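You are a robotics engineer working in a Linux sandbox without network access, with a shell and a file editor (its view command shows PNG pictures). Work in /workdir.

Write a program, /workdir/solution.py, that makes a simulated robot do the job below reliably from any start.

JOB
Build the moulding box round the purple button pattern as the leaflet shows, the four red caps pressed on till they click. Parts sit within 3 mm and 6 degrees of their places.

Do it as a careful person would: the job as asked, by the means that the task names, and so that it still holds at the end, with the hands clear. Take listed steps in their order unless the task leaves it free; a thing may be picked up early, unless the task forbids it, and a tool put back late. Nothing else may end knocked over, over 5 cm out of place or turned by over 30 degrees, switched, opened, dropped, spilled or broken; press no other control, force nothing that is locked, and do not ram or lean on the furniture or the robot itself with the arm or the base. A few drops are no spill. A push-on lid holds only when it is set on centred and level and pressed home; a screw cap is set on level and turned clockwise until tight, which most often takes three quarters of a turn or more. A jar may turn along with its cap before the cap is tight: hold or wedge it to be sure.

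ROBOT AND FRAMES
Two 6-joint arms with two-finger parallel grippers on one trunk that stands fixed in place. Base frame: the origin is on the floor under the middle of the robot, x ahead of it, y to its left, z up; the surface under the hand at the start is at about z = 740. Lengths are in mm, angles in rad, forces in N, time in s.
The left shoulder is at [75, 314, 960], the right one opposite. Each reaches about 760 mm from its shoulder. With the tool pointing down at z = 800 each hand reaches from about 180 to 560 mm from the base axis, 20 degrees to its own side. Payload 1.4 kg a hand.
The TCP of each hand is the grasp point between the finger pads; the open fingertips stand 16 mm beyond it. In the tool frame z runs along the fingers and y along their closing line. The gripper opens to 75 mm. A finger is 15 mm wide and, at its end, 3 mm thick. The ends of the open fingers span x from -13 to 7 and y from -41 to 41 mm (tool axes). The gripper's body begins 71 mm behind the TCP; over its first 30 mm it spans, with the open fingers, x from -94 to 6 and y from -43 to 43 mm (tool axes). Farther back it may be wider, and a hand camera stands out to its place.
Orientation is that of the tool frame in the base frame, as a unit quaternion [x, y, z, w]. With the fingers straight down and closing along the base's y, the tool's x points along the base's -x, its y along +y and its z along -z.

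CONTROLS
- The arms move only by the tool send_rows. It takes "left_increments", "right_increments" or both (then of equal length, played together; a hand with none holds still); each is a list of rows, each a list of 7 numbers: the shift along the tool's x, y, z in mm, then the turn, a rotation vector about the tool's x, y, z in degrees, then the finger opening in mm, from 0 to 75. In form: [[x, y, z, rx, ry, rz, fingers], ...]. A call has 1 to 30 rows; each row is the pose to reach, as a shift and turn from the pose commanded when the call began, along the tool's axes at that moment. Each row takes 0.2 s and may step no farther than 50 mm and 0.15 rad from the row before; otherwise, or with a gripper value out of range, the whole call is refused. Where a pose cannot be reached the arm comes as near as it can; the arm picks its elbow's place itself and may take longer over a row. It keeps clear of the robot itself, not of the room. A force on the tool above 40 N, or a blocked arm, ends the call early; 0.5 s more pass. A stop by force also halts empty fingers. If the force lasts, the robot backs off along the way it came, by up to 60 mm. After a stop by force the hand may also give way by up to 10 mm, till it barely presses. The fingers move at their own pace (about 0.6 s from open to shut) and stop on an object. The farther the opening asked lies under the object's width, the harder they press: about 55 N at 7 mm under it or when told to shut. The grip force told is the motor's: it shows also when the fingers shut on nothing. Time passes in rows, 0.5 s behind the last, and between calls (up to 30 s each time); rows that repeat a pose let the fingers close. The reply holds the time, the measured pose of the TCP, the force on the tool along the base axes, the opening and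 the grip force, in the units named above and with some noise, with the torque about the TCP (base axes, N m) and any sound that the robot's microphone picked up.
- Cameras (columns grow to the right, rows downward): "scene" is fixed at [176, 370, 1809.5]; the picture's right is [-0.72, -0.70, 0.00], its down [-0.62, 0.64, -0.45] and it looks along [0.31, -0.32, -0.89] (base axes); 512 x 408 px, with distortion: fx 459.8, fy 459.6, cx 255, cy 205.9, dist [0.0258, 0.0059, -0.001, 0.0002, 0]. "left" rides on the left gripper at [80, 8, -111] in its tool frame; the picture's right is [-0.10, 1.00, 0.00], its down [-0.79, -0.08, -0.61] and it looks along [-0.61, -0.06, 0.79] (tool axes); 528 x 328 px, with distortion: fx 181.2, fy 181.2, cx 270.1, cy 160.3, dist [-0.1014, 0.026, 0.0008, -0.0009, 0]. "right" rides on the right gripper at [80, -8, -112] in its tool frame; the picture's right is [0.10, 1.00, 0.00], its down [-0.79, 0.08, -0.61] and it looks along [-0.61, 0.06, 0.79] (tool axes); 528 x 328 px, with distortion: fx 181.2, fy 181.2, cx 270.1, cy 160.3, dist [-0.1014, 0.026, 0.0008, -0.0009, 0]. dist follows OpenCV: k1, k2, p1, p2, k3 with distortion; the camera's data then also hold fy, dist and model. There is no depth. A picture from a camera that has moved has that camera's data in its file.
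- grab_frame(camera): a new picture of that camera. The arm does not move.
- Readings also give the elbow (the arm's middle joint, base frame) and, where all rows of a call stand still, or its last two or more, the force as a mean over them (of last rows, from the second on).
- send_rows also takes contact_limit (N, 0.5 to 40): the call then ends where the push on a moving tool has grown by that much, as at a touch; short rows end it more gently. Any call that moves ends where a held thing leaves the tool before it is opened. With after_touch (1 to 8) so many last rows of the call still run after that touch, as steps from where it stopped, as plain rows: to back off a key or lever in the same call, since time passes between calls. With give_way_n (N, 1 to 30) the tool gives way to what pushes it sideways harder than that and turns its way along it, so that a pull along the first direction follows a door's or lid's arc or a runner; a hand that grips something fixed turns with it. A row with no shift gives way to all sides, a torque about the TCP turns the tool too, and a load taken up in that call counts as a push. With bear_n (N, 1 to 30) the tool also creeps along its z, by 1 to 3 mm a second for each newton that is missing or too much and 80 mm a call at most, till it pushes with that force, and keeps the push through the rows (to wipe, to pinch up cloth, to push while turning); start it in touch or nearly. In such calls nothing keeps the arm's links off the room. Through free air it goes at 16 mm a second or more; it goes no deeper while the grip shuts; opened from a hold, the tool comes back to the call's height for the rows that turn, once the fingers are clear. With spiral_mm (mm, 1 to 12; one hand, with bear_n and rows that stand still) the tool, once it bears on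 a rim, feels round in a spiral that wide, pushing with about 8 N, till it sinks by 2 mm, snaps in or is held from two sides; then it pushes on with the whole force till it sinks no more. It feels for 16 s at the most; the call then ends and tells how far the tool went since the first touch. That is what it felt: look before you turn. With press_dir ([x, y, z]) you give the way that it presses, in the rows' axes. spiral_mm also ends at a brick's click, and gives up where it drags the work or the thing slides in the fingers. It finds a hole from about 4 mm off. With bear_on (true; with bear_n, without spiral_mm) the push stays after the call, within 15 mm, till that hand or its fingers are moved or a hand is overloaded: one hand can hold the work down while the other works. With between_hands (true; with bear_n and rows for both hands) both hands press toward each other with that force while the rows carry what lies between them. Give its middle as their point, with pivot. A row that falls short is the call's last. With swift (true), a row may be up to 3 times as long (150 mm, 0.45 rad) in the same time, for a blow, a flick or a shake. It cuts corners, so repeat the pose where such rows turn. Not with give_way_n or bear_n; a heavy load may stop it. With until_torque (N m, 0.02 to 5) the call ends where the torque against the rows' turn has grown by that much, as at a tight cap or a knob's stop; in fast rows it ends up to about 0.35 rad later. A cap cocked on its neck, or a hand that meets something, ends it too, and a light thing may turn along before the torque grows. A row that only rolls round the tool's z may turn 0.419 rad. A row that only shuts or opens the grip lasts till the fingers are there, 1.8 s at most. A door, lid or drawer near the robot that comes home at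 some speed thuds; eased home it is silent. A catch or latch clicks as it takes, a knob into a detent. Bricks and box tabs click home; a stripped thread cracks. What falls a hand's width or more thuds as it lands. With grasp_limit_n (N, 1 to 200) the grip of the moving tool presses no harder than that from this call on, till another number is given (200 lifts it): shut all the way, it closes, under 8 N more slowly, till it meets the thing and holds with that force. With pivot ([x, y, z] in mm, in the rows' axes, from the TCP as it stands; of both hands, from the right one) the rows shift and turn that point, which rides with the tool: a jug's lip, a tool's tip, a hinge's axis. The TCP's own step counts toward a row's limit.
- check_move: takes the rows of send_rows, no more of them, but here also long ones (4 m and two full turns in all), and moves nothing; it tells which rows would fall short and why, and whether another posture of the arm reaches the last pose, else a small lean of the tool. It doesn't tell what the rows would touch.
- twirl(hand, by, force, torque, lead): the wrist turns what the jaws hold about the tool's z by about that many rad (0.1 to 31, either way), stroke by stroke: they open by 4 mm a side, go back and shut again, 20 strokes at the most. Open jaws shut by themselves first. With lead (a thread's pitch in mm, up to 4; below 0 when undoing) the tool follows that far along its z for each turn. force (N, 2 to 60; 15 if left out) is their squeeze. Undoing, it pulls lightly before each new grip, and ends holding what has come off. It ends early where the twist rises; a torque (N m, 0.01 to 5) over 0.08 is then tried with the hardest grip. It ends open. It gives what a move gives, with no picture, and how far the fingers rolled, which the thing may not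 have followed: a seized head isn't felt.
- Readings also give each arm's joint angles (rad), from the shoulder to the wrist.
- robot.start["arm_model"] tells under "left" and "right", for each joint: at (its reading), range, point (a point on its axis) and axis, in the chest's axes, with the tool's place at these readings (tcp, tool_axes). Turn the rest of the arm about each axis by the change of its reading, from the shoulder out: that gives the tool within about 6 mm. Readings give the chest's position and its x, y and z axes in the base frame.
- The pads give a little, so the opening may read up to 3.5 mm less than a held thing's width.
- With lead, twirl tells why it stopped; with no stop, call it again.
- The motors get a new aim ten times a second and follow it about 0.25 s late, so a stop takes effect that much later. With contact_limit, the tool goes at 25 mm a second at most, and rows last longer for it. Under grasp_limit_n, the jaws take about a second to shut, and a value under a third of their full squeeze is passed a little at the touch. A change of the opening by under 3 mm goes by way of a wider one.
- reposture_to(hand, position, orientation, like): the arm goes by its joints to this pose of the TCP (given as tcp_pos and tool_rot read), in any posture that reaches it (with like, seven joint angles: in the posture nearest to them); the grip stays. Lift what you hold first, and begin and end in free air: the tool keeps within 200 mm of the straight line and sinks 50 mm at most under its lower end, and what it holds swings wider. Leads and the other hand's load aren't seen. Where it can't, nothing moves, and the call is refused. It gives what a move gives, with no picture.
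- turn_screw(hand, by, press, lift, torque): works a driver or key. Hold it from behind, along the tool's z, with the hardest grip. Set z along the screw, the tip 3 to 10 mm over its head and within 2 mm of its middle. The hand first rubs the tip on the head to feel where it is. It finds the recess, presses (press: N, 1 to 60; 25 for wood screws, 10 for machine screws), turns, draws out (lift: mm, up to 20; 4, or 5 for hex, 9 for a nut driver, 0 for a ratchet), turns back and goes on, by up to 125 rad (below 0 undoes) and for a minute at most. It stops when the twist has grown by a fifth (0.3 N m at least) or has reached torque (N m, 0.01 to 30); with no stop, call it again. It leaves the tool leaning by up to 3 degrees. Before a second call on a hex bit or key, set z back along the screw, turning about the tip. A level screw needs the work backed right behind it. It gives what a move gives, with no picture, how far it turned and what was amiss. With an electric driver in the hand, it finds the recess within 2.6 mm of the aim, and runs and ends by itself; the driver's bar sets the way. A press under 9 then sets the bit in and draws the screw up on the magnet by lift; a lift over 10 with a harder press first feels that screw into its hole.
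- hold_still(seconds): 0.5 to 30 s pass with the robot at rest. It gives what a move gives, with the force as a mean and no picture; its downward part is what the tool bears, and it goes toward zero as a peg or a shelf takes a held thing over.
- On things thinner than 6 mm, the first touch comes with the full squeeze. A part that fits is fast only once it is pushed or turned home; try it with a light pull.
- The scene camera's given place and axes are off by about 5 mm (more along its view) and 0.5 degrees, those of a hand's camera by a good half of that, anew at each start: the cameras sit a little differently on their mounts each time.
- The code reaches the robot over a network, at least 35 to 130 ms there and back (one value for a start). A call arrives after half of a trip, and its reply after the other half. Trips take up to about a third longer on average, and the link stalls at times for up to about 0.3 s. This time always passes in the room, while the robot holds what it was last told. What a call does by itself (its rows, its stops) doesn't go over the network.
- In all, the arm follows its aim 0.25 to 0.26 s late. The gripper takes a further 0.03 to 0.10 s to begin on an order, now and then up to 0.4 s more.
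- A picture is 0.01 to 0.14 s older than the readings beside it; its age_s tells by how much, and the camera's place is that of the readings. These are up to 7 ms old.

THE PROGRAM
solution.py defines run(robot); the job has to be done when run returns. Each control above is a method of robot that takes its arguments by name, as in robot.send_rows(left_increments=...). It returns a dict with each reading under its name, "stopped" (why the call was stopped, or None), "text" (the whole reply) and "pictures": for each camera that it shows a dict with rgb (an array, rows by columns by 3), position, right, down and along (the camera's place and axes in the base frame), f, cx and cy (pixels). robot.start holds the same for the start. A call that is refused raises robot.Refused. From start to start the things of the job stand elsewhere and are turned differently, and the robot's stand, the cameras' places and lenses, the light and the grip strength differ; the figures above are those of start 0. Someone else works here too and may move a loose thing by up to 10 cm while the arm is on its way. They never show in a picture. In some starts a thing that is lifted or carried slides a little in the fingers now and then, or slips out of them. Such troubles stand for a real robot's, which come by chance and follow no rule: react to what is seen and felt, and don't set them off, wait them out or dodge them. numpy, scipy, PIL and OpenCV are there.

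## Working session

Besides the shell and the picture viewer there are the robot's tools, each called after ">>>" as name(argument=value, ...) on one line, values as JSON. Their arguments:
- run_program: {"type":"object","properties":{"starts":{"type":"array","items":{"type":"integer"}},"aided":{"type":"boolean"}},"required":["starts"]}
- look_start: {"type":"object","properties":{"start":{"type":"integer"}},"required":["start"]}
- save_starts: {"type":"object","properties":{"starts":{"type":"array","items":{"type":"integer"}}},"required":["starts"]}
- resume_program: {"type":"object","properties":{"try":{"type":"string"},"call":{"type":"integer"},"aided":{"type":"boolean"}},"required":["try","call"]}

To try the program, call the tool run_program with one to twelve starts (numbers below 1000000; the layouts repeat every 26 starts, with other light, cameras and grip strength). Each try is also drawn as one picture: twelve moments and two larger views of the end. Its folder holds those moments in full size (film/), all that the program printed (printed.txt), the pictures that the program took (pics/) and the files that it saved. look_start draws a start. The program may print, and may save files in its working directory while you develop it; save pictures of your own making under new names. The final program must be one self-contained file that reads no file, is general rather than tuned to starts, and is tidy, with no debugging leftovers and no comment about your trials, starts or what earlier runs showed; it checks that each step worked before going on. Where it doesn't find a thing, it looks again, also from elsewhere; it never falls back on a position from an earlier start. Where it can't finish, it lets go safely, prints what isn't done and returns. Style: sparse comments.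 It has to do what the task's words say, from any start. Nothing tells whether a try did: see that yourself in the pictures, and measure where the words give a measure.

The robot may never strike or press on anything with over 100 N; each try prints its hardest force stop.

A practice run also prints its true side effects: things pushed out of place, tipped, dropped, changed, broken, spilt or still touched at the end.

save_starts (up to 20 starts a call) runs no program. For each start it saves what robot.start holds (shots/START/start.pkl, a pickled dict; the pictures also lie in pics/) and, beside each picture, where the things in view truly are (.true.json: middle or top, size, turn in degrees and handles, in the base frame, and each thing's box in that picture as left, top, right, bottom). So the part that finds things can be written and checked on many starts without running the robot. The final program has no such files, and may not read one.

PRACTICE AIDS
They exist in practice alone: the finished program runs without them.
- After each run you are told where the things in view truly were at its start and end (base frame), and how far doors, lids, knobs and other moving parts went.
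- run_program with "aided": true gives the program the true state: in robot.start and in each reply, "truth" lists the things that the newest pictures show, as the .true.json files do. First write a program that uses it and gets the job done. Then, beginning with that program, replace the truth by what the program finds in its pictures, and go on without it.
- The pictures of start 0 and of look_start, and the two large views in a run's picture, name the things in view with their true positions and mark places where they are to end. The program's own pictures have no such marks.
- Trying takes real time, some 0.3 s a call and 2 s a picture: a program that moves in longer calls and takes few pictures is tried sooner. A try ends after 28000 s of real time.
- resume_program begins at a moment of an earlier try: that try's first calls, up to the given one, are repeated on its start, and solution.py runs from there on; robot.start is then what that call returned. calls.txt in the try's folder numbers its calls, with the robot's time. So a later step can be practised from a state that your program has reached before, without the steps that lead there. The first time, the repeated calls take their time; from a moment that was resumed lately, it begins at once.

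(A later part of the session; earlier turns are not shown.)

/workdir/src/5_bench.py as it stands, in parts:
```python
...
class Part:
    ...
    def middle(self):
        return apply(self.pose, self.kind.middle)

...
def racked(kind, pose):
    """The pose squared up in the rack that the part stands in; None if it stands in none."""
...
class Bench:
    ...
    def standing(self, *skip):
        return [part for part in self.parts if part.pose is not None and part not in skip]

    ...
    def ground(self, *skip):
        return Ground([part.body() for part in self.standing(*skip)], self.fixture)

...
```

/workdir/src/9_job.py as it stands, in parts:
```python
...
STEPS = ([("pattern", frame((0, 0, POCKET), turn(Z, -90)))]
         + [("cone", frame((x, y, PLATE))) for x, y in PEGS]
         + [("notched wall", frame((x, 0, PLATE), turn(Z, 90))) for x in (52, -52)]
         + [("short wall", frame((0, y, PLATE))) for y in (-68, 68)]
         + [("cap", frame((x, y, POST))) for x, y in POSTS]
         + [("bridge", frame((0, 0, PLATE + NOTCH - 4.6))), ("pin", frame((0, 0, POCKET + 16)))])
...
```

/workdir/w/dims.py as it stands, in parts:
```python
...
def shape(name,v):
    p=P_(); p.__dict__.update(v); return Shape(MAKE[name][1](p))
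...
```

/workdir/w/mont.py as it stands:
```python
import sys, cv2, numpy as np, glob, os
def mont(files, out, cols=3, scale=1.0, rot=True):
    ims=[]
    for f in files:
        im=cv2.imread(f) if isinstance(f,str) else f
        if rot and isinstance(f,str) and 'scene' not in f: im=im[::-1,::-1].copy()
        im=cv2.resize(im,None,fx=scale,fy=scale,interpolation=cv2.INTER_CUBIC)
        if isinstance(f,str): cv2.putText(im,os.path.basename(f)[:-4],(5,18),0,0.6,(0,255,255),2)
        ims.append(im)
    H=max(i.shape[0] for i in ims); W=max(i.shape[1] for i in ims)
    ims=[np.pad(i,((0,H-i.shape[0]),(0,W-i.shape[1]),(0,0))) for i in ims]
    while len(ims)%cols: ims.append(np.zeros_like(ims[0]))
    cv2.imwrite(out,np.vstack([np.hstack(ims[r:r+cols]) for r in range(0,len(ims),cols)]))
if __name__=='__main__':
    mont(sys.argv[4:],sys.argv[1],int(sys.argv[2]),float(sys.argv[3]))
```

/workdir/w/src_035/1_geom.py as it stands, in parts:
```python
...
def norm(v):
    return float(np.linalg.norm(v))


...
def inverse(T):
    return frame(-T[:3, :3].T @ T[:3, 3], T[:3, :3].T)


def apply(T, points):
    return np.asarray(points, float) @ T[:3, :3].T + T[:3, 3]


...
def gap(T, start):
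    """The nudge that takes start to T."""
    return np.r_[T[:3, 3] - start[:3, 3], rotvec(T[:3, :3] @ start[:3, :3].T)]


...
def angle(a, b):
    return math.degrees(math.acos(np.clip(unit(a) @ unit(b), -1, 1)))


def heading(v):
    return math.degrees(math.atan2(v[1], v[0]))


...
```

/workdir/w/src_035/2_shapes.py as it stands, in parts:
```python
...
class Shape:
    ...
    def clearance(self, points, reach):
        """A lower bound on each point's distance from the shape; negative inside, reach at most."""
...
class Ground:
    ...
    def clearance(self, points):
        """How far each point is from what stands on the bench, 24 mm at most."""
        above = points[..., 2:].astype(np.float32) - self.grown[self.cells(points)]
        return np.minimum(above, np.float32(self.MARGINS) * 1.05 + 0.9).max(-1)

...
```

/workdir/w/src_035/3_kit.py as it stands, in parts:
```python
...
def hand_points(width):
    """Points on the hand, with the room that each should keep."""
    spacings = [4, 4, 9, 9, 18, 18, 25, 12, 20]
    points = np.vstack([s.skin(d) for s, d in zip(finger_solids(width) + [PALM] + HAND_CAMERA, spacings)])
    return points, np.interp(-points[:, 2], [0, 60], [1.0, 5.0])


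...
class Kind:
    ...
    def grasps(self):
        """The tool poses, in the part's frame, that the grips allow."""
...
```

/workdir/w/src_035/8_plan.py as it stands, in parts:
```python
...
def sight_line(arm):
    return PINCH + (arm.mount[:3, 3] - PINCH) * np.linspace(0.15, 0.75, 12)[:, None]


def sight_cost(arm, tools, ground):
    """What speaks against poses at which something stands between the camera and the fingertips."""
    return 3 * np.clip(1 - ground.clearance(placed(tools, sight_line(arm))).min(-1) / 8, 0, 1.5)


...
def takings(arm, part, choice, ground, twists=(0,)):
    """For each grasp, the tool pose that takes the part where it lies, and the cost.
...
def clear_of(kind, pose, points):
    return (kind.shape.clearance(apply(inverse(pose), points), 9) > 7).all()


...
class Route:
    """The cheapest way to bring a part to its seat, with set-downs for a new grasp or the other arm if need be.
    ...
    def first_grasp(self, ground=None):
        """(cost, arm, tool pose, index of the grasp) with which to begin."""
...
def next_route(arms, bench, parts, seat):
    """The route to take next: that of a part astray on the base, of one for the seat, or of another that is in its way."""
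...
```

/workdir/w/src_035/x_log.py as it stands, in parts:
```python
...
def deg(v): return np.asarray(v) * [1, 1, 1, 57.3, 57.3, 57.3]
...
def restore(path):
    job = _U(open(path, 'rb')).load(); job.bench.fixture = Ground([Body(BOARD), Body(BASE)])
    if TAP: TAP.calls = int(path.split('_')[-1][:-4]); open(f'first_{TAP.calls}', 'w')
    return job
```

View /workdir/w/a.png

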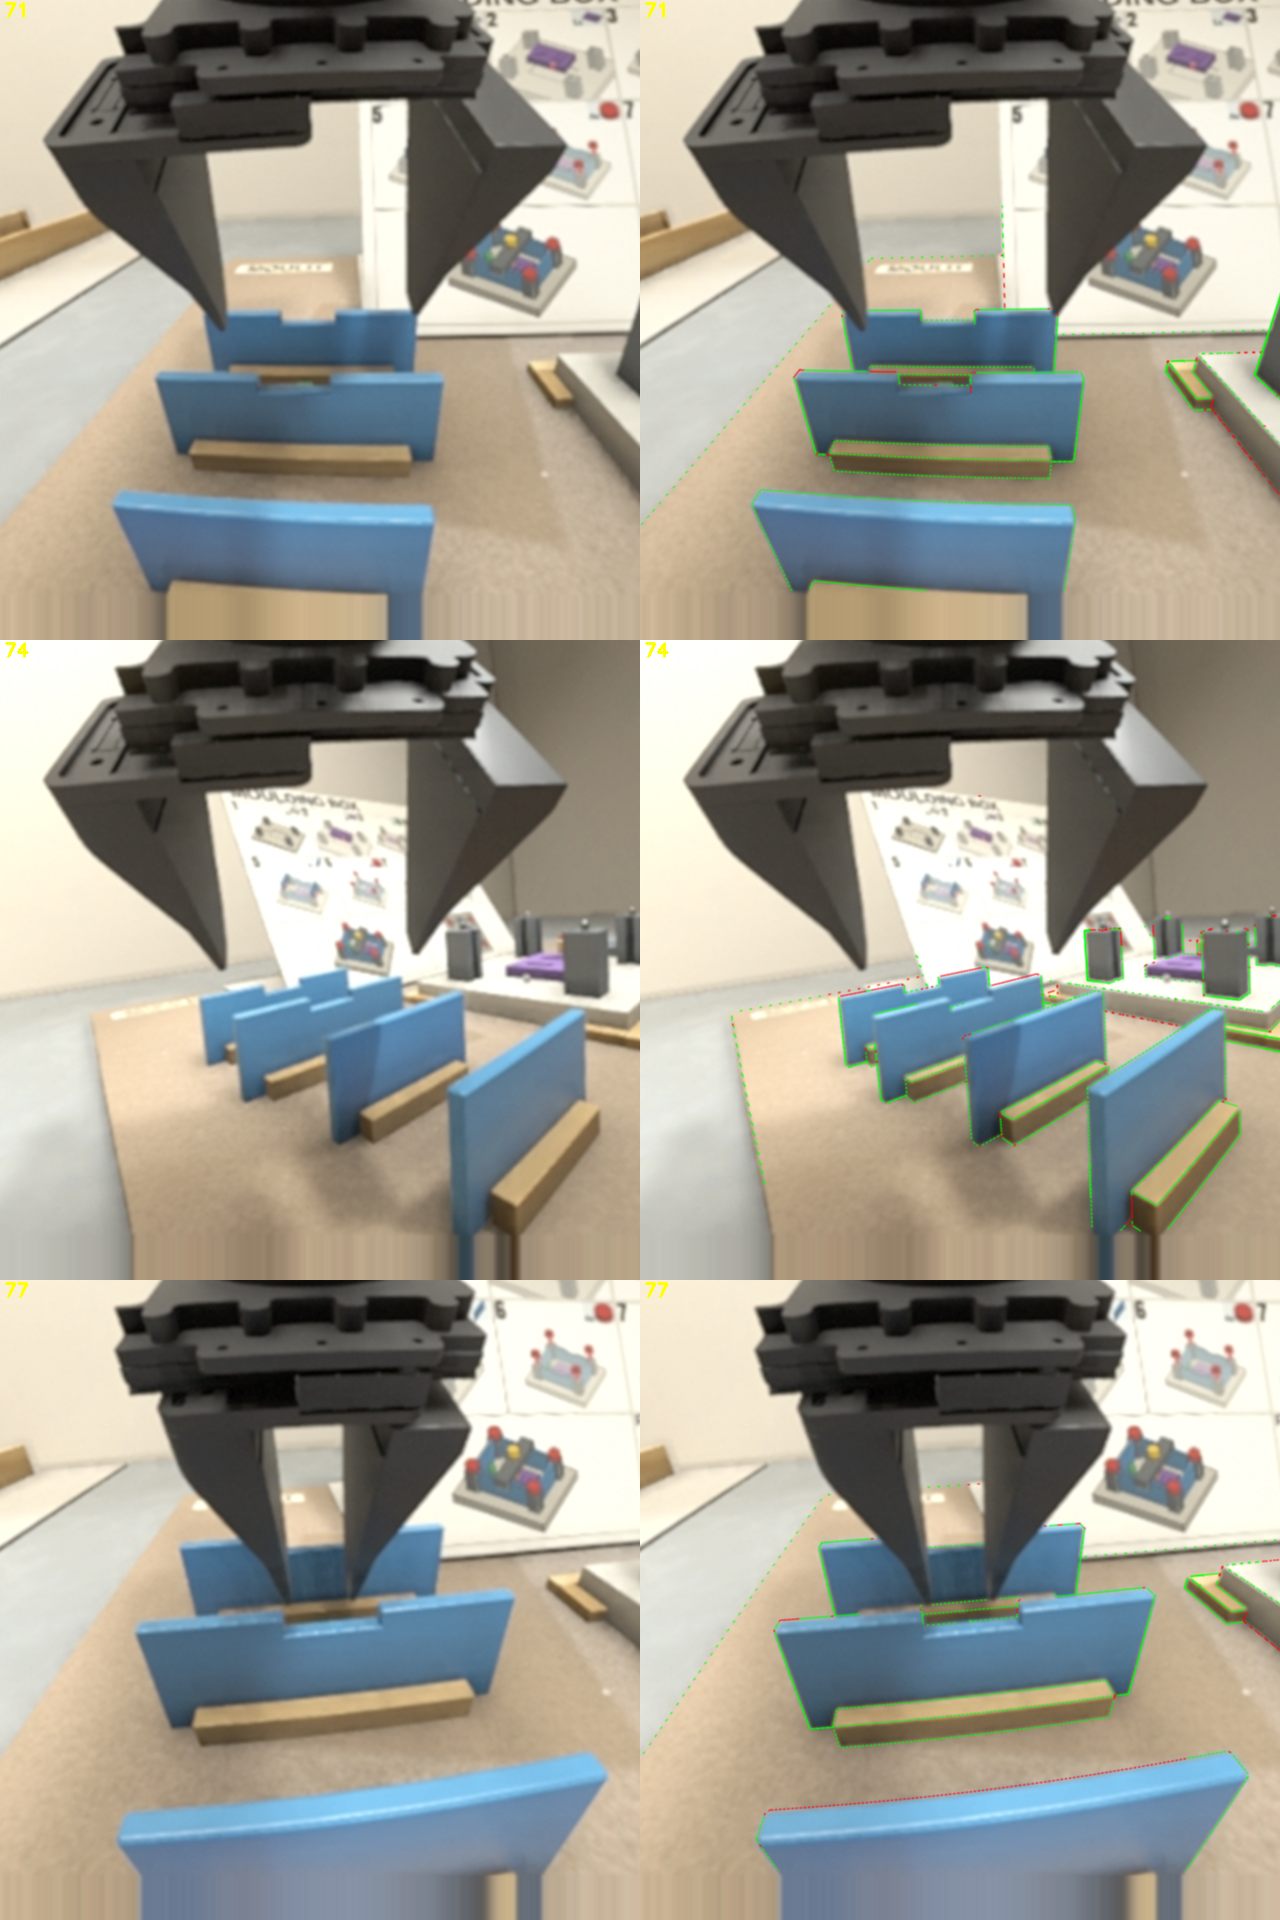

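```bash
cd /workdir; export OMP_NUM_THREADS=1; grep -E "identify cone" runs/037_start178/trace.txt | head -12; cat src/x_log.py; ls runs/037_start178; cat w/p1.py; grep -n "def tool_down" -A8 src/1_geom.py
```

```text
[35 54s]   identify cone 3 0.68 [0.97 1.   1.  ] [-140.09 -416.61   -1.55] 89.89
[35 54s]   identify cone 3 0.33 [0.68 0.53 0.69] [-140.74 -419.28    1.48] 0.04
[35 54s]   identify cone 3 -0.13 [0.4  0.36 0.54] [-141.3  -413.93    1.41] 180.00
[35 54s]   identify cone 3 0.49 [0.82 0.91 0.81] [-141.36 -417.36    0.07] 88.98
[35 54s]   identify cone 3 0.81 [0. 0. 1.] [ 56.7  244.94  10.02] 0.00
[35 54s]   identify cone 3 0.31 [0.6  0.67 0.46] [ 53.53 243.66   9.88] 179.99
[35 54s]   identify cone 3 0.33 [0.   0.   0.57] [ 57.36 246.27   7.88] 89.85
[35 54s]   identify cone 3 0.38 [0.85 0.   0.67] [ 54.57 246.17   7.95] 90.01
[74 118s]   identify cone 3 -0.03 [0. 0.] [ 56.7  244.94  10.02] 0.00
[74 118s]   identify cone 6 -0.06 [0. 0.] [ 56.7  244.94  10.02] 0.00
[74 118s]   identify cone 3 -0.10 [0. 0.] [ 56.7  244.94  10.02] 0.00
[74 118s]   identify cone 9 -0.09 [0. 0.] [ 56.7  244.94  10.02] 0.00


import pickle, time, traceback
np.set_printoptions(precision=2, suppress=True, linewidth=220)
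class Tap:
    """Development only: records every call."""
    def __init__(self, robot):
        self.inner, self.start, self.Refused, self.log, self.calls = robot, robot.start, robot.Refused, [('start', {}, robot.start)], 0
        self.file = open('trace.txt', 'w'); self.t = 0; self.truth = robot.start.get('truth'); self.kept = {}
    def __getattr__(self, name):
        if name.startswith('__'): raise AttributeError(name)
        def call(**kw):
            if self.calls > BUDGET: raise KeyboardInterrupt('budget')
            r = getattr(self.inner, name)(**kw); self.log.append((name, kw, r)); self.calls += 1
            self.t = r.get('time_s', self.t)
            if name == 'grab_frame': self.truth = r.get('truth')
            extra = [l for l in r['text'].split('\n') if not l.startswith(('left_', 'right_', 'left joints', 'right joints', 'time_s', 'chest', 'truth', 'stops so far')) and name != 'grab_frame']
            if extra: note('TEXT', ' | '.join(extra)[:400])
            return r
        return call
    def __reduce__(self): return (str, ('tap',))
TAP = None; BUDGET = 1300
def note(*a):
    if TAP: print(f'[{TAP.calls} {TAP.t:.0f}s]', *[f'{x:.2f}' if isinstance(x, float) else x for x in a], file=TAP.file, flush=True)
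def keep(picture, arm, bench):
    if TAP: TAP.kept[TAP.calls] = dict(pose=picture.pose, side=arm and arm.side, tool=arm and picture.pose @ inverse(arm.mount), opening=arm and arm.opening, q=arm and arm.q, balance=arm and arm.balance,
        held=arm and arm.held and (arm.held.kind.name, arm.in_hand), parts=[(p.kind.name, p.pose, p.seat is not None) for p in bench.parts])
def logged(f):
    def run(robot):
        global TAP
        TAP = Tap(robot)
        try: f(TAP)
        except BaseException:
            note(traceback.format_exc()); print(traceback.format_exc()[-600:])
        finally:
            pickle.dump((TAP.log, TAP.kept), open('log.pkl', 'wb')); print('cpu', round(time.process_time()), 'calls', TAP.calls)
    return run
def deg(v): return np.asarray(v) * [1, 1, 1, 57.3, 57.3, 57.3]
def _picture(data, balance, state):
    p = Picture.__new__(Picture); p.raw = np.float32(data); p.rebalance(balance); vars(p).update(state); return p
Picture.__reduce__ = lambda p: (_picture, (np.uint8(p.raw), p.rgb.sum((0, 1)) / p.raw.sum((0, 1)), {k: v for k, v in vars(p).items() if k not in ('raw', 'rgb', 'features', 'warm', 'tint')}))
def _kind(name): return KINDS[name]
class _P(pickle.Pickler):
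    def persistent_id(self, o): return 'robot' if isinstance(o, Tap) else ('kind', o.name) if isinstance(o, Kind) else ('cls', o.__name__) if (isinstance(o, type) or o is _picture) and globals().get(o.__name__) is o else ('cls', 'BOARD') if o is BOARD else ('cls', 'BASE') if o is BASE else ('shape', [k.name for k in KINDS.values() if k.shape is o][0]) if isinstance(o, Shape) and any(k.shape is o for k in KINDS.values()) else None
class _U(pickle.Unpickler):
    def persistent_load(self, i): return TAP if i == 'robot' else KINDS[i[1]] if i[0] == 'kind' else KINDS[i[1]].shape if i[0] == 'shape' else globals()[i[1]]
def checkpoint(job):
    fixture, job.bench.fixture = job.bench.fixture, None; k = sum(p.seat is not None for p in job.bench.parts)
    with open(f'state_{k}_{TAP.calls}.pkl', 'wb') as f: _P(f).dump(job)
    job.bench.fixture = fixture
def restore(path):
    job = _U(open(path, 'rb')).load(); job.bench.fixture = Ground([Body(BOARD), Body(BASE)])
    if TAP: TAP.calls = int(path.split('_')[-1][:-4]); open(f'first_{TAP.calls}', 'w')
    return job
calls.txt
film
film.png
log.pkl
pics
printed.txt
solution.py
state_0_35.pkl
state_1_67.pkl
state_2_228.pkl
trace.txt
exec(open('/workdir/w/dev.py').read())
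class R: pass
def seats():
    q=turn(Z,90)
    return ([('pattern',frame((0,0,POCKET),turn(Z,-90)))]+[('cone',frame((x,y,PLATE))) for x,y in PEGS]
      +[('notched wall',frame((x,0,PLATE),q)) for x in (52,-52)]+[('short wall',frame((0,y,PLATE))) for y in (-68,68)]
      +[('cap',frame((x,y,POST))) for x,y in POSTS]+[('bridge',frame((0,0,PLATE+NOTCH-4.6))),('pin',frame((0,0,POCKET+16)))])
def setup(i):
    r=R(); r.start=pickle.load(open(f'/workdir/shots/{i}/start.pkl','rb'))
    b,ps=true_parts(i); arms=[Arm(r,s) for s in SIDES]
    for a in arms: a.calibration.stand=frame(-b)
    bench=Bench(); bench.parts=ps
    for p in ps:
        if p.tilt>50: p.pose=settled(p.kind,p.pose,bench.ground(p))
    return b,bench,arms
def desc(arm,T):
    q=arm.rough_joints(T); return f"{arm.side[0]} lean {angle(T[:3,2],-Z):.0f} bend {q[2]-.24:.2f} j4 {q[4]-1.57:.2f} j5 {q[5]:.2f}"
if __name__=='__main__':
  for i in map(int,sys.argv[1:]):
    b,bench,arms=setup(i); print('== layout',i,b); t=time.process_time()
    for name,seat in seats():
        c=[p for p in bench.parts if p.kind.name==name and p.seat is None]
        if not c: continue
        line=f'{name:12s} '; worst=0
        for hop in range(5):
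            r=next_route(arms,bench,c,seat)
            if r is None: p=c[0]; line+=f'NO ROUTE at {p.middle} take {[takings(a,p,p.kind.grasps,bench.ground(p))[1].min() for a in arms]} seat {Route(arms,p,bench.ground(p),seat).direct.min(1)}'; worst=99; break
            cost,arm,T,g=r.first_grasp(); p=r.part; worst=max(worst,cost)
            G,W=r.grasps[:2]; P=T@inverse(G[g]); H=squeezed(p.kind,inverse(nudged(T,RNG.normal(size=6)*[.7,.7,.7,.017,.017,.017]))@p.pose,G[g]); out=r.release(arm,inverse(H),W[g]); out=out[1:] if np.isfinite(out[0]) else None
            line+=f'[{cost:.1f}] {p.kind.name} w{W[g]:.0f} {desc(arm,T)} rock {angle(P[:3,2],p.pose[:3,2]):.0f} tw {0 if p.kind.round else angle(P[:3,0],p.pose[:3,0]):.0f} -> '
            if out is None: line+='NO RELEASE'; worst=99; break
            P=out[0]@H; line+=desc(arm,out[0])
            if out[1]: line+=f' up {P[2,3]-seat[2,3]:.0f} tilt {angle(P[:3,2],Z):.0f}'; break
            line+=f' PARK {P[:3,3]} {heading(P[:3,0]):.0f} tilt {angle(P[:3,2],Z):.0f}\n             '; p.pose=settled(p.kind,P,bench.ground(p))
        p.pose=p.seat=seat
        if worst>6 or hop or len(sys.argv)<4 or 'wall' in name: print(line,flush=True)
    print('cpu',round(time.process_time()-t))
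102:def tool_down(azimuth, lean=0.0, roll=0.0):
103-    """Fingers down, spun by roll, then leant so that their tips point out along the azimuth."""
104-    return turn(Z, azimuth) @ turn(Y, -lean) @ turn(Z, roll) @ np.diag([-1.0, 1.0, -1.0])
105-
106-
107-# ---------------------------------------------------------------- kinematics
108-
109-class Kinematics:
110-    """Closed-form model of one arm: yaw, three pitches, wrist yaw and roll."""
```

```bash
cd /workdir; cat src/6_arm.py
```

```text
# ---------------------------------------------------------------- the arms

FLEX = np.array([0, 1.1, 1.1, 7, 7, 7]) / 1000
LAGS = np.array([[-7, -9, -19, -21, -17, -15], [7, 14, 13, 21, 17, 15]]) / 1000
GIVE = 1 / np.array([80, 80, 80, 10, 10, 10]) + FLEX
LINK = Shape([box((-50, 50), (-55, 55), (-45, 300), "finger", marked=False)])
WRIST = Shape([box((-110, 10), (-50, 50), (-290, -170), "finger", marked=False)] + HAND_CAMERA)


class Calibration:
    """Kalman filter for where an arm's camera truly is at given joint readings."""

    def __init__(self, kin, stand, lens):
        self.kin, self.stand, self.lens = kin, stand, lens
        self.offset, self.sag, self.local = np.zeros(6), FLEX.copy(), np.zeros(6)
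        self.play = np.array([-3, -2, -0.5, -1, -2, -1]) / 1000
        self.drift = spread_of(0.5, 0.1).diagonal()
        joints = np.r_[[10, 15, 20, 45, 25, 40], FLEX * 300, [0.8] * 6] / 1000
        self.spread = np.diag(np.r_[spread_of(10, 0.8).diagonal(), spread_of(3, 0.3).diagonal(), joints ** 2, self.drift])
        self.seen_at = np.zeros(6)

    @property
    def usual(self):
        """The joints' errors under a usual load."""
        return self.offset + self.sag * [0, 7.5, 4.2, 0.4, 0, 0]

    def memory(self, q):
        return math.exp(-norm(q - self.seen_at) ** 2 / 0.3 ** 2)

    def angles(self, q, way):
        return q + self.offset + self.sag * self.kin.loads(q) + self.play * way

    def camera(self, q, way):
        return nudged(self.stand @ self.kin.pose(self.angles(q, way)) @ self.lens, self.local * self.memory(q))

    def expect(self, q, way):
        """The camera's pose with its covariance, as the prior for a new picture."""
        keep = self.memory(q)
        self.local, self.seen_at = self.local * keep, q
        self.spread[-6:] *= keep
        self.spread[:, -6:] *= keep
        self.spread[-6:, -6:] += np.diag(self.drift) * (1.04 - keep ** 2)
        self.spread[:6, :6] += spread_of((0.08, 0.08, 0), (0, 0, 0.005))
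        pose = self.camera(q, way)
        T, points, axes = self.kin.chain(self.angles(q, way))
        T, points, axes = self.stand @ T, apply(self.stand, points), axes @ self.stand[:3, :3].T
        J = np.vstack([np.cross(axes, pose[:3, 3] - points).T, axes.T])
        rigid = [np.block([[np.eye(3), skew(at - pose[:3, 3])], [np.zeros((3, 3)), np.eye(3)]])
                 for at in (points[0], T[:3, 3])]
        self.design = np.hstack([rigid[0], rigid[1] @ twice(T[:3, :3]), J, J * self.kin.loads(q), J * way, np.eye(6)])
        return pose, self.design @ self.spread @ self.design.T

    def update(self, nudge, spread):
        prior = self.design @ self.spread @ self.design.T
        gain = np.linalg.solve(prior, self.design @ self.spread).T
        self.spread -= gain @ (prior - spread) @ gain.T
        stand, lens, offset, sag, play, local = (gain @ nudge).reshape(6, 6)
        self.stand = pivoted(apply(self.stand, self.kin.base), stand) @ self.stand
        self.lens = pivoted(np.zeros(3), lens) @ self.lens
        self.offset, self.sag = self.offset + offset, self.sag + sag
        self.play, self.local = self.play + play, self.local + local


class Trouble(Exception):
    pass


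class Dropped(Exception):
    pass


class Arm:
    """One arm, moved joint by joint with its friction allowed for. Poses are true ones, in the base's frame."""

    def __init__(self, robot, side):
        self.robot, self.side, self.reply = robot, side, robot.start
        self.kin = Kinematics(robot.start["arm_model"][side], robot.start["chest position"])
        self.q = self.kin.joints_of(robot.start, side)
        self.command, self.synced, self.way = self.q.copy(), False, np.zeros(6)
        self.kicks = np.array([[-3, -5, -1, -15, -10, -6], [3, 5, 1, 15, 10, 6]]) / 1000
        self.width, self.snapped, self.barred = 75.0, False, []
        self.read_mount = inverse(self.kin.pose(self.q)) @ Picture(robot.start["pictures"][side]).read
        self.mount, self.mount_spread = self.read_mount.copy(), spread_of(3, 0.3)
        self.calibration = Calibration(self.kin, np.eye(4), self.read_mount.copy())
        self.balance = np.ones(3)
        self.held, self.in_hand, self.anchor, self.held_width = None, None, None, 0.0

    @property
    def opening(self):
        return self.reply[self.side + "_width"]

    def grips(self, width):
        return width - 4.5 < self.opening < width + 1.5

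    def tool(self, q=None):
        return self.calibration.camera(self.q if q is None else q, self.way) @ inverse(self.mount)

    def rough_joints(self, poses, least_bend=0.0):
        c = self.calibration
        return self.kin.solve(inverse(c.stand) @ poses @ self.mount @ inverse(c.lens), least_bend) - c.usual

    def joints(self, pose):
        """The readings at which the tool has this pose, or comes nearest to it."""
        q, c = self.rough_joints(pose, 0.2), self.calibration
        for _ in range(2):
            error = gap(self.tool(q), c.stand @ self.kin.pose(q + c.usual) @ c.lens @ inverse(self.mount))
            q = self.rough_joints(nudged(pose, -error), 0.2)
        return np.clip(q, self.kin.low + 0.05, self.kin.high - 0.05)

    def bodies(self, links=False):
        """The hand as its own camera sees it, or the whole arm."""
        tool = self.tool()
        bodies = [Body(hand_shape(round(2 * self.opening)), tool)]
        if self.held:
            bodies.append(Body(self.held.kind.shape, tool @ self.in_hand))
        if links:
            joints = apply(self.calibration.stand, self.kin.chain(self.q)[1])
            bodies += [Body(LINK, frame(a, swing(Z, b - a))) for a, b in zip(joints[1:3], joints[2:4])]
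            bodies.append(Body(WRIST, tool))
        return bodies

    def points(self, width=None):
        points = hand_points(round(max(self.opening, self.width) if width is None else width))[0]
        return np.vstack([points, apply(self.in_hand, self.held.kind.points)]) if self.held else points

    def lag(self, way, q=None):
        """How far the command must lead joints that go up (1) or down (-1), or hold still (0)."""
        load = self.kin.loads(self.q if q is None else q)[1]
        band = LAGS + np.outer([-0.0033, 0.0018], np.eye(6)[1]) * load
        return band.mean(0) + way * (band[1] - band[0]) / 2

    def take(self, reply):
        before, self.reply, self.q = self.q, reply, self.kin.joints_of(reply, self.side)
        self.way = np.clip(self.way + (self.q - before) / 0.003, -1, 1)
        self.listen(reply)

    def listen(self, reply):
        self.snapped |= any(line.startswith("heard") and "snap" in line for line in reply["text"].splitlines())
        return reply

    def repose(self, q):
        """Go to a posture by its absolute pose; unlike plain rows, this leaves the commanded pose exactly known."""
        T = self.kin.pose(q)
        try:
            self.take(self.robot.reposture_to(hand=self.side, position=T[:3, 3].tolist(), like=np.insert(q, 2, 0).tolist(),
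                                              orientation=Rotation.from_matrix(T[:3, :3]).as_quat().tolist()))
        except self.robot.Refused:
            return
        self.command, self.synced = (self.q.copy(), False) if self.reply["stopped"] else (q, True)

    def send(self, commands, width=None, gently=False):
        """Play joint commands as rows. False if the robot cut them short."""
        self.width = self.width if width is None else float(np.clip(width, 0, 75))
        rows, done = [], True
        for a, b in zip([self.command, *commands], commands):
            step = gap(self.kin.pose(b), self.kin.pose(a))
            count = max(math.ceil(max(norm(step[:3]) / 44, norm(step[3:]) / 0.13)), 1)
            rows += list(np.linspace(a, b, count + 1)[1:])
        while rows and done:
            start, batch, rows = inverse(self.kin.pose(self.command)), rows[:30], rows[30:]
            steps = [start @ self.kin.pose(q) for q in batch]
            increments = [[*T[:3, 3].tolist(), *np.degrees(rotvec(T[:3, :3])).tolist(), self.width] for T in steps]
            self.take(self.robot.send_rows(**{self.side + "_increments": increments}, **({"give_way_n": 30} if gently else {})))
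            done = not self.reply["stopped"] and "out of reach" not in self.reply["text"]
            self.command, self.synced = (batch[-1], self.synced) if done else (self.q.copy(), False)
        if not done:
            self.repose(self.q + self.lag(0))
        if self.held and self.opening < 2:
            raise Dropped
        return done

    def follow(self, path, width=None, gently=False, rest=False):
        """Move along joint angles, each command leading by the friction of the way that its joint goes."""
        at, way, commands = self.q.copy(), np.zeros(6), []
        for q in path:
            step = q - at
            moving = (np.abs(step) > 0.003) | (step * way > 0)
            at, way = np.where(moving, q, at), np.where(moving, np.sign(step), way)
            commands.append(at + self.lag(way, at))
        done = self.send(commands + commands[-1:] + [at + self.lag(0, at)] * rest, width, gently)
        self.way = np.where(way != 0, way, self.way)
        return done

    def rest(self, width=None):
        """Take the drive out of the joints, so that nothing springs when the fingers open or shut."""
        self.send([self.q + self.lag(0)], gently=True)
        if width is not None:
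            self.send([self.command], width)

    def kick(self, change):
        """Move joints by a few milliradians with short pulses past their friction."""
        q, wanted = self.q, np.abs(change) > 0.0008
        row, gain = (change > 0).astype(int), np.array([0.9, 0.8, 0.8, 0.55, 0.45, 0.5])
        pulse = np.where(wanted, q + self.lag(np.sign(change)) + self.kicks[row, range(6)] + change / gain, q + self.lag(0))
        lead = [np.r_[pulse[:3], (q + self.lag(0))[3:]]] * int(wanted[:3].any())
        self.send(lead + [pulse, q + change + self.lag(0)], gently=True)
        short = np.clip((change - (self.q - q)) / gain, -0.006, 0.006)
        self.kicks[row, range(6)] += 0.25 * short * (wanted & (np.abs(change) < 0.012))
        note('kick', change * 1000, (self.q - q) * 1000)  #dbg

    def slopes(self, point):
        """How a point on the tool shifts, and the tool turns, with each joint."""
        stand = self.calibration.stand
        _, points, axes = self.kin.chain(self.calibration.angles(self.q, self.way))
        axes = axes @ stand[:3, :3].T
        return np.vstack([np.cross(axes, apply(self.tool(), point) - apply(stand, points)).T, axes.T])

    def errors(self, goal, point, tolerance, above=None):
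        """How far the tool is from a pose in shares of the tolerance, and how each joint changes that.

        With above, the tool is to wait that much higher, where the shoulder alone can bring it to the pose.
        """
        J, error = self.slopes(point), gap(goal @ frame(point), self.tool() @ frame(point))
        scale = np.diag(1 / tolerance)
        if above is not None:
            arc = J[:, 1] / J[2, 1]
            error, scale = error + arc * above, scale @ (np.eye(6) - np.outer(arc - np.eye(6)[2], np.eye(6)[2]))
        return scale @ error, scale @ J

    def settle(self, goal, point, tolerance, above=None, tries=8):
        """Bring the tool within the tolerance of a pose, with the wrist alone where that will do.

        Returns what is left of the error, in shares of the tolerance.
        """
        history, zeal = [], np.ones(6)
        while True:
            error, J = self.errors(goal, point, tolerance, above)
            note('settle', error * tolerance * [1, 1, 1, 57, 57, 57])  #dbg
            history.append(np.abs(error).max())
            blocked = len(history) > 3 and min(history[-3:]) > max(0.85 * history[-4], 5)
            if history[-1] < 1 or len(history) > tries or blocked:
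                return history[-1]
            for joints in ([3, 4, 5], [2, 3, 4, 5], [1, 3, 4, 5], [0, 3, 4, 5], [1, 2, 3, 4, 5], range(6)):
                change, some = np.zeros(6), J[:, joints]
                change[joints] = np.linalg.solve(some.T @ some + np.eye(len(joints)) / 0.06 ** 2, some.T @ error)
                if np.abs(error - J @ change).max() < 0.7:
                    break
            before, step = self.q, change / zeal
            if np.abs(step).max() > 0.022:
                self.follow([self.q + step * share for share in (0.3, 0.55, 0.8, 1)], gently=True, rest=True)
            else:
                self.kick(step)
            overshoot = (self.q - before) / np.where(np.abs(change) > 0.008, change, np.inf)
            zeal *= np.where(overshoot > 1.5, np.minimum(overshoot, 2), 1)

    def plunge(self, point, depth):
        """Let a point on the tool down by the shoulder alone, so that the other joints keep their aim."""
        step = np.eye(6)[1] * -depth / self.slopes(point)[2, 1]
        self.follow([self.q + step * share for share in (0.3, 0.55, 0.8, 1)], gently=True)

    def wiggle(self, point, drive):
        """Bear down by the shoulder while the wrist shakes off its friction, so that a chamfer can guide the part."""
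        base = self.q + self.lag(np.eye(6)[1]) + np.eye(6)[1] * -drive / self.slopes(point)[2, 1]
        swing = np.array([0, 0, 0, 44, 35, 27]) / 1000
        signs = [(1, 1, 1), (-1, 1, -1), (-1, -1, 1), (1, -1, -1), (1, 1, -1), (1, -1, 1), (-1, -1, -1), (-1, 1, 1), (0, 0, 0)]
        self.send([base + swing * np.r_[0, 0, 0, s] for s in signs], gently=True)

    def lower(self, goal, beyond=0.0, pace=4.0):
        """Go straight down to a pose, and aim some millimetres beyond it."""
        heights = np.arange(-beyond, self.tool()[2, 3] - goal[2, 3] - pace / 2, pace)[::-1]
        return self.follow([self.joints(shifted(goal, h * Z)) for h in heights if h > -beyond] +
                           [self.joints(shifted(goal, -beyond * Z))], gently=True)

    def slide(self, goal):
        """Go to a nearby pose in a straight line."""
        start, step = self.tool(), gap(goal, self.tool())
        shares = np.linspace(0, 1, 2 + int(norm(step[:3]) / 7))[1:]
        return self.follow([self.joints(nudged(start, step * share)) for share in shares], gently=True)

    def press(self, point, forces):
        """Push down at a point on the tool with these forces in turn."""
        q, give = self.q, GIVE * (self.slopes(point)[2] / -1000)
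        push = [q + self.lag(np.sign(give) * np.minimum(np.abs(give) * force / 0.02, 1)) + give * force for force in forces]
        self.send(push + push[-1:])
        note('press', forces[-1], (self.q - q) * 1000, self.reply[self.side + '_contact_force'])  #dbg

    def column(self, pose, rise):
        """Joint angles from a pose straight up, in growing steps."""
        count = math.ceil(math.sqrt(rise / 1.6))
        return [self.joints(shifted(pose, rise * (k / count) ** 1.6 * Z)) for k in range(1, count + 1)]

    def travel(self, goal, ground, width=None):
        """Go straight up, across at a height that clears everything, and straight down."""
        ends, points = (self.tool(), goal), self.points()
        if width is not None:
            points = np.vstack([points, self.points(width)])
        floors = [apply(T, points)[:, 2].min() for T in ends]
        sweep = np.linalg.norm(apply(ends[0], points) - apply(ends[1], points), axis=1).max()
        options = []
        for level in np.arange(max(min(floors), 90) if sweep > 90 else min(floors), max(*floors, 220) + 13, 12):
            rises = [max(level - floor, 0) for floor in floors]
            a, b = (self.joints(shifted(T, rise * Z)) for T, rise in zip(ends, rises))
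            across = np.linspace(a, b, 2 + int(sweep / 20))
            room = ground.clearance(placed(np.array([self.tool(q) for q in across]), points)).min()
            options.append((-room + level / 100, rises, a, b))
            if room >= min(4 + sweep / 4, 22):
                options = options[-1:]
                break
        _, rises, a, b = min(options, key=lambda option: option[0])
        count = math.ceil(max(sweep / 32, np.abs(b - a).max() / 0.08, 1))
        across = [a + (b - a) * (1 - math.cos(math.pi * k / count)) / 2 for k in range(1, count + 1)]
        down = self.column(goal, rises[1])[::-1][1:] + [self.joints(goal)]
        up = self.column(ends[0], rises[0])
        if not self.synced:
            if up:
                self.follow(up)
            self.repose(a + self.lag(0))
            up = []
        arrived = self.follow(up + across + down, width)
        if arrived:
            self.repose(self.command)
        return arrived

    def shoot(self):
        picture = Picture(self.listen(self.robot.grab_frame(camera=self.side))["pictures"][self.side], self.balance)
        self.q = self.kin.refine(self.q, picture.read @ inverse(self.read_mount))
        return picture

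    def fit_fingers(self, picture, bodies):
        """Refine where the camera sits on the hand from the fingers' outline."""
        tool = self.tool()
        R, doubtful = twice(tool[:3, :3]), self.mount_spread[0, 0] > 1
        fingers, picture.robot = Body(picture.robot[0].shape, tool, True), []
        fit = Fit([(picture, [fingers], bodies)], tool[:3, 3], R @ self.mount_spread @ R.T, (4, 3, 2),
                  (NARROW,) * int(doubtful))
        if fit.quality > 0.6 and fit.count > 40:
            self.mount, self.mount_spread = inverse(fit.motion @ tool) @ picture.pose, R.T @ fit.spread @ R
        picture.robot = self.bodies()
```

```bash
cd /workdir; export OMP_NUM_THREADS=1; cat > w/t1.py <<'E'
exec(open('/workdir/w/dev.py').read())
job=restore('/workdir/runs/037_start178/state_2_228.pkl'); b=job.bench; arm=job.arms[0]
part=[p for p in b.parts if p.kind.name=='cone' and p.seat is None][0]
seat=STEPS[2][1]
for it in range(6):
    t=time.process_time()
    r=next_route(job.arms,b,[part],seat); c,a,T,g=r.first_grasp(); print(it,r.kind.name,c,heading(T[:3,1]),angle(T[:3,2],-Z),'sight',sight_cost(a,T[None],r.ground),round(time.process_time()-t,1))
    a.barred.append((T,6))
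route=Route(job.arms,part,b.ground(part),seat)
near = [p for p in b.standing(part) if p.seat is None and norm(p.middle - part.middle) < 130 + p.kind.radius]
near = sorted(near, key=lambda p: norm(p.middle - part.middle) - p.kind.radius)[:4]
for group in [*itertools.combinations(near, 1), *itertools.combinations(near[:3], 2)]:
    cost, arm, tool, grasp = route.first_grasp(b.ground(part, *group))
    hand = apply(tool, np.vstack([hand_points(round(route.grasps.widths[grasp] + 10))[0], sight_line(arm)]))
    print([p.middle[0].round() for p in group],cost,heading(tool[:3,1]),[clear_of(o.kind,o.pose,hand) for o in group],[Route(job.arms,o,b.ground(o),None,hand).first_grasp()[0] for o in group])
E
python3 w/t1.py
```

```text
0 cone 26.25529597245079 88.87887745991974 23.99770356375342 sight [4.5] 4.9
1 cone 32.25529597245079 88.87887745991974 23.99770356375342 sight [4.5] 4.1
2 cone 38.25529597245079 88.87887745991974 23.99770356375342 sight [4.5] 4.0
3 cone 44.25529597245079 88.87887745991974 23.99770356375342 sight [4.5] 4.1
4 cone 50.25529597245079 88.87887745991974 23.99770356375342 sight [4.5] 4.3
5 cone 56.25529597245079 88.87887745991974 23.99770356375342 sight [4.5] 4.2
[np.float64(30.0)] 3.0781663964210755 108.87887744419947 [np.False_] [np.float64(inf)]
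[np.float64(90.0)] 62.25529597245079 88.87887745991974 [np.True_] [np.float64(2.6930309524040204)]
[np.float64(-30.0)] 62.25529597245079 88.87887745991974 [np.True_] [np.float64(5.116486109473114e-05)]
[np.float64(-90.0)] 62.25529597245079 88.87887745991974 [np.True_] [np.float64(3.9371833850658965e-05)]
[np.float64(30.0), np.float64(90.0)] 3.0781663964210755 108.87887744419947 [np.False_, np.False_] [np.float64(inf), np.float64(3.740003405998228)]
[np.float64(30.0), np.float64(-30.0)] 3.0781663964210755 108.87887744419947 [np.False_, np.True_] [np.float64(inf), np.float64(5.116486109473114e-05)]
[np.float64(90.0), np.float64(-30.0)] 62.25529597245079 88.87887745991974 [np.True_, np.True_] [np.float64(2.6930309524040204), np.float64(5.116486109473114e-05)]
```

```bash
cd /workdir; export OMP_NUM_THREADS=1; cat > w/t1.py <<'E'
exec(open('/workdir/w/dev.py').read())
job=restore('/workdir/runs/037_start178/state_2_228.pkl'); b=job.bench; arm=job.arms[0]
for w in b.parts:
    if 'wall' in w.kind.name:
        print(w.middle, deg(gap(w.pose,racked(w.kind,w.pose) if racked(w.kind,w.pose) is not None else np.eye(4))), w.sure, takings(arm,w,w.kind.grasps,b.ground(w))[1].min())
E
python3 w/t1.py; grep "identify notched" runs/037_start178/trace.txt
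```

```text
[-89.85 245.    23.88] [ 0.18  0.    0.18 -0.03 -0.08  0.1 ] True 3.9359575305369e-05
[-29.74 245.11  23.76] [ 0.22  0.    0.06 -0.09  0.1  -0.08] True 5.115260254944117e-05
[ 30.06 245.18  23.52] [-0.22  0.    0.52  0.01  0.7   0.05] True 0.9738921885380096
[ 89.85 245.17  23.12] [-0.26  0.    0.12  0.01  0.26 -0.16] True 2.1185539354782086
[35 54s]   identify notched wall 3 0.77 [0.71 0.96 0.99] [ 30.06 245.18  23.52] 0.70
[35 54s]   identify notched wall 3 0.66 [0.52 0.88 0.95] [ 89.85 245.17  23.12] 0.26
```

```bash
cd /workdir; export OMP_NUM_THREADS=1; cat > w/t1.py <<'E'
exec(open('/workdir/w/dev.py').read())
job=restore('/workdir/runs/037_start178/state_2_228.pkl'); b=job.bench; arm=job.arms[0]
part=[p for p in b.parts if p.kind.name=='cone' and p.seat is None][0]
seat=STEPS[2][1]; arm.barred.clear()
route=Route(job.arms,part,b.ground(part),seat); print(route.first_grasp()[0])
w=[p for p in b.parts if 'wall' in p.kind.name][2]
cost, arm, tool, grasp = route.first_grasp(b.ground(part, w)); print(cost, tool)
hand = apply(tool, np.vstack([hand_points(round(route.grasps.widths[grasp] + 10))[0], sight_line(arm)]))
r=Route(job.arms,w,b.ground(w),None,hand)
poses,onward,via=r.stops
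print(len(poses),np.isfinite(onward).sum(),np.isfinite(via).sum(1), via.min(1))
for P,o in zip(poses[-30:],onward[-30:]): print(P[:3,3],round(heading(P[:3,0])),o, w.kind.shape.clearance(apply(inverse(P), hand), 9).min())
print(np.unique(poses[:,:2,3].round(-1),axis=0)[:40].tolist())
t=takings(arm,w,r.grasps,r.ground)[1]; print((t+via[0]).min(), r.first_grasp()[0])
E
python3 w/t1.py
```

```text
10.25529597245079
2.5776810275681603 [[ -0.9   -0.15   0.4   53.08]
 [ -0.14   0.99   0.06 244.37]
 [ -0.41   0.    -0.91  21.24]
 [  0.     0.     0.     1.  ]]
96 72 [  0 236] [ inf 9.78]
[ 108.   -280.      2.88] -90 12.177777777777777 9.0
[ 107.22 -274.05    2.88] -75 12.177777777777777 9.0
[ 104.92 -268.5     2.88] -60 12.177777777777777 9.0
[ 101.26 -263.74    2.88] -45 12.177777777777777 9.0
[  96.5  -260.08    2.88] -30 12.177777777777777 9.0
[  90.95 -257.78    2.88] -15 12.177777777777777 9.0
[ 30. 170.   0.] -90 inf 4.597233846080513
[ 30. 170.   0.] 90 inf 4.597233846080513
[ 30. 185.   0.] -90 inf -0.8972877480898509
[ 30. 185.   0.] 90 inf -0.897287748089858
[ 30. 200.   0.] -90 inf -0.8972877480898509
[ 30. 200.   0.] 90 inf -0.897287748089858
[ 30. 215.   0.] -90 inf -0.8972877480898545
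[ 30. 215.   0.] 90 inf -0.8972877480898545
[ 30. 230.   0.] -90 inf -0.8972877480898545
[ 30. 230.   0.] 90 inf -0.8972877480898545
[ 30. 245.   0.] -90 inf -0.8972877480898545
[ 30. 245.   0.] 90 inf -0.8972877480898545
[ 30. 260.   0.] -90 inf -0.8972877480898545
[ 30. 260.   0.] 90 inf -0.8972877480898545
[ 30. 275.   0.] -90 inf -0.897287748089858
[ 30. 275.   0.] 90 inf -0.8972877480898509
[ 30. 290.   0.] -90 inf -0.897287748089858
[ 30. 290.   0.] 90 inf -0.8972877480898509
[ 30. 305.   0.] -90 inf -0.29759117333182417
[ 30. 305.   0.] 90 inf -0.29759117333182417
[ 30. 320.   0.] -90 inf 0.6600913475316048
[ 30. 320.   0.] 90 inf 0.6600913475316048
[ 30. 335.   0.] -90 inf 2.7200171217788522
[ 30. 335.   0.] 90 inf 2.7200171217788522
[[30.0, 170.0], [30.0, 180.0], [30.0, 200.0], [30.0, 220.0], [30.0, 230.0], [30.0, 240.0], [30.0, 260.0], [30.0, 280.0], [30.0, 290.0], [30.0, 300.0], [30.0, 320.0], [30.0, 340.0], [60.0, -290.0], [60.0, -280.0], [60.0, -270.0], [70.0, -300.0], [70.0, -290.0], [70.0, -270.0], [70.0, -260.0], [80.0, -300.0], [80.0, -280.0], [80.0, -260.0], [90.0, -300.0], [90.0, -260.0], [100.0, -300.0], [100.0, -290.0], [100.0, -270.0], [100.0, -260.0], [110.0, -290.0], [110.0, -280.0], [110.0, -270.0]]
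inf inf
```

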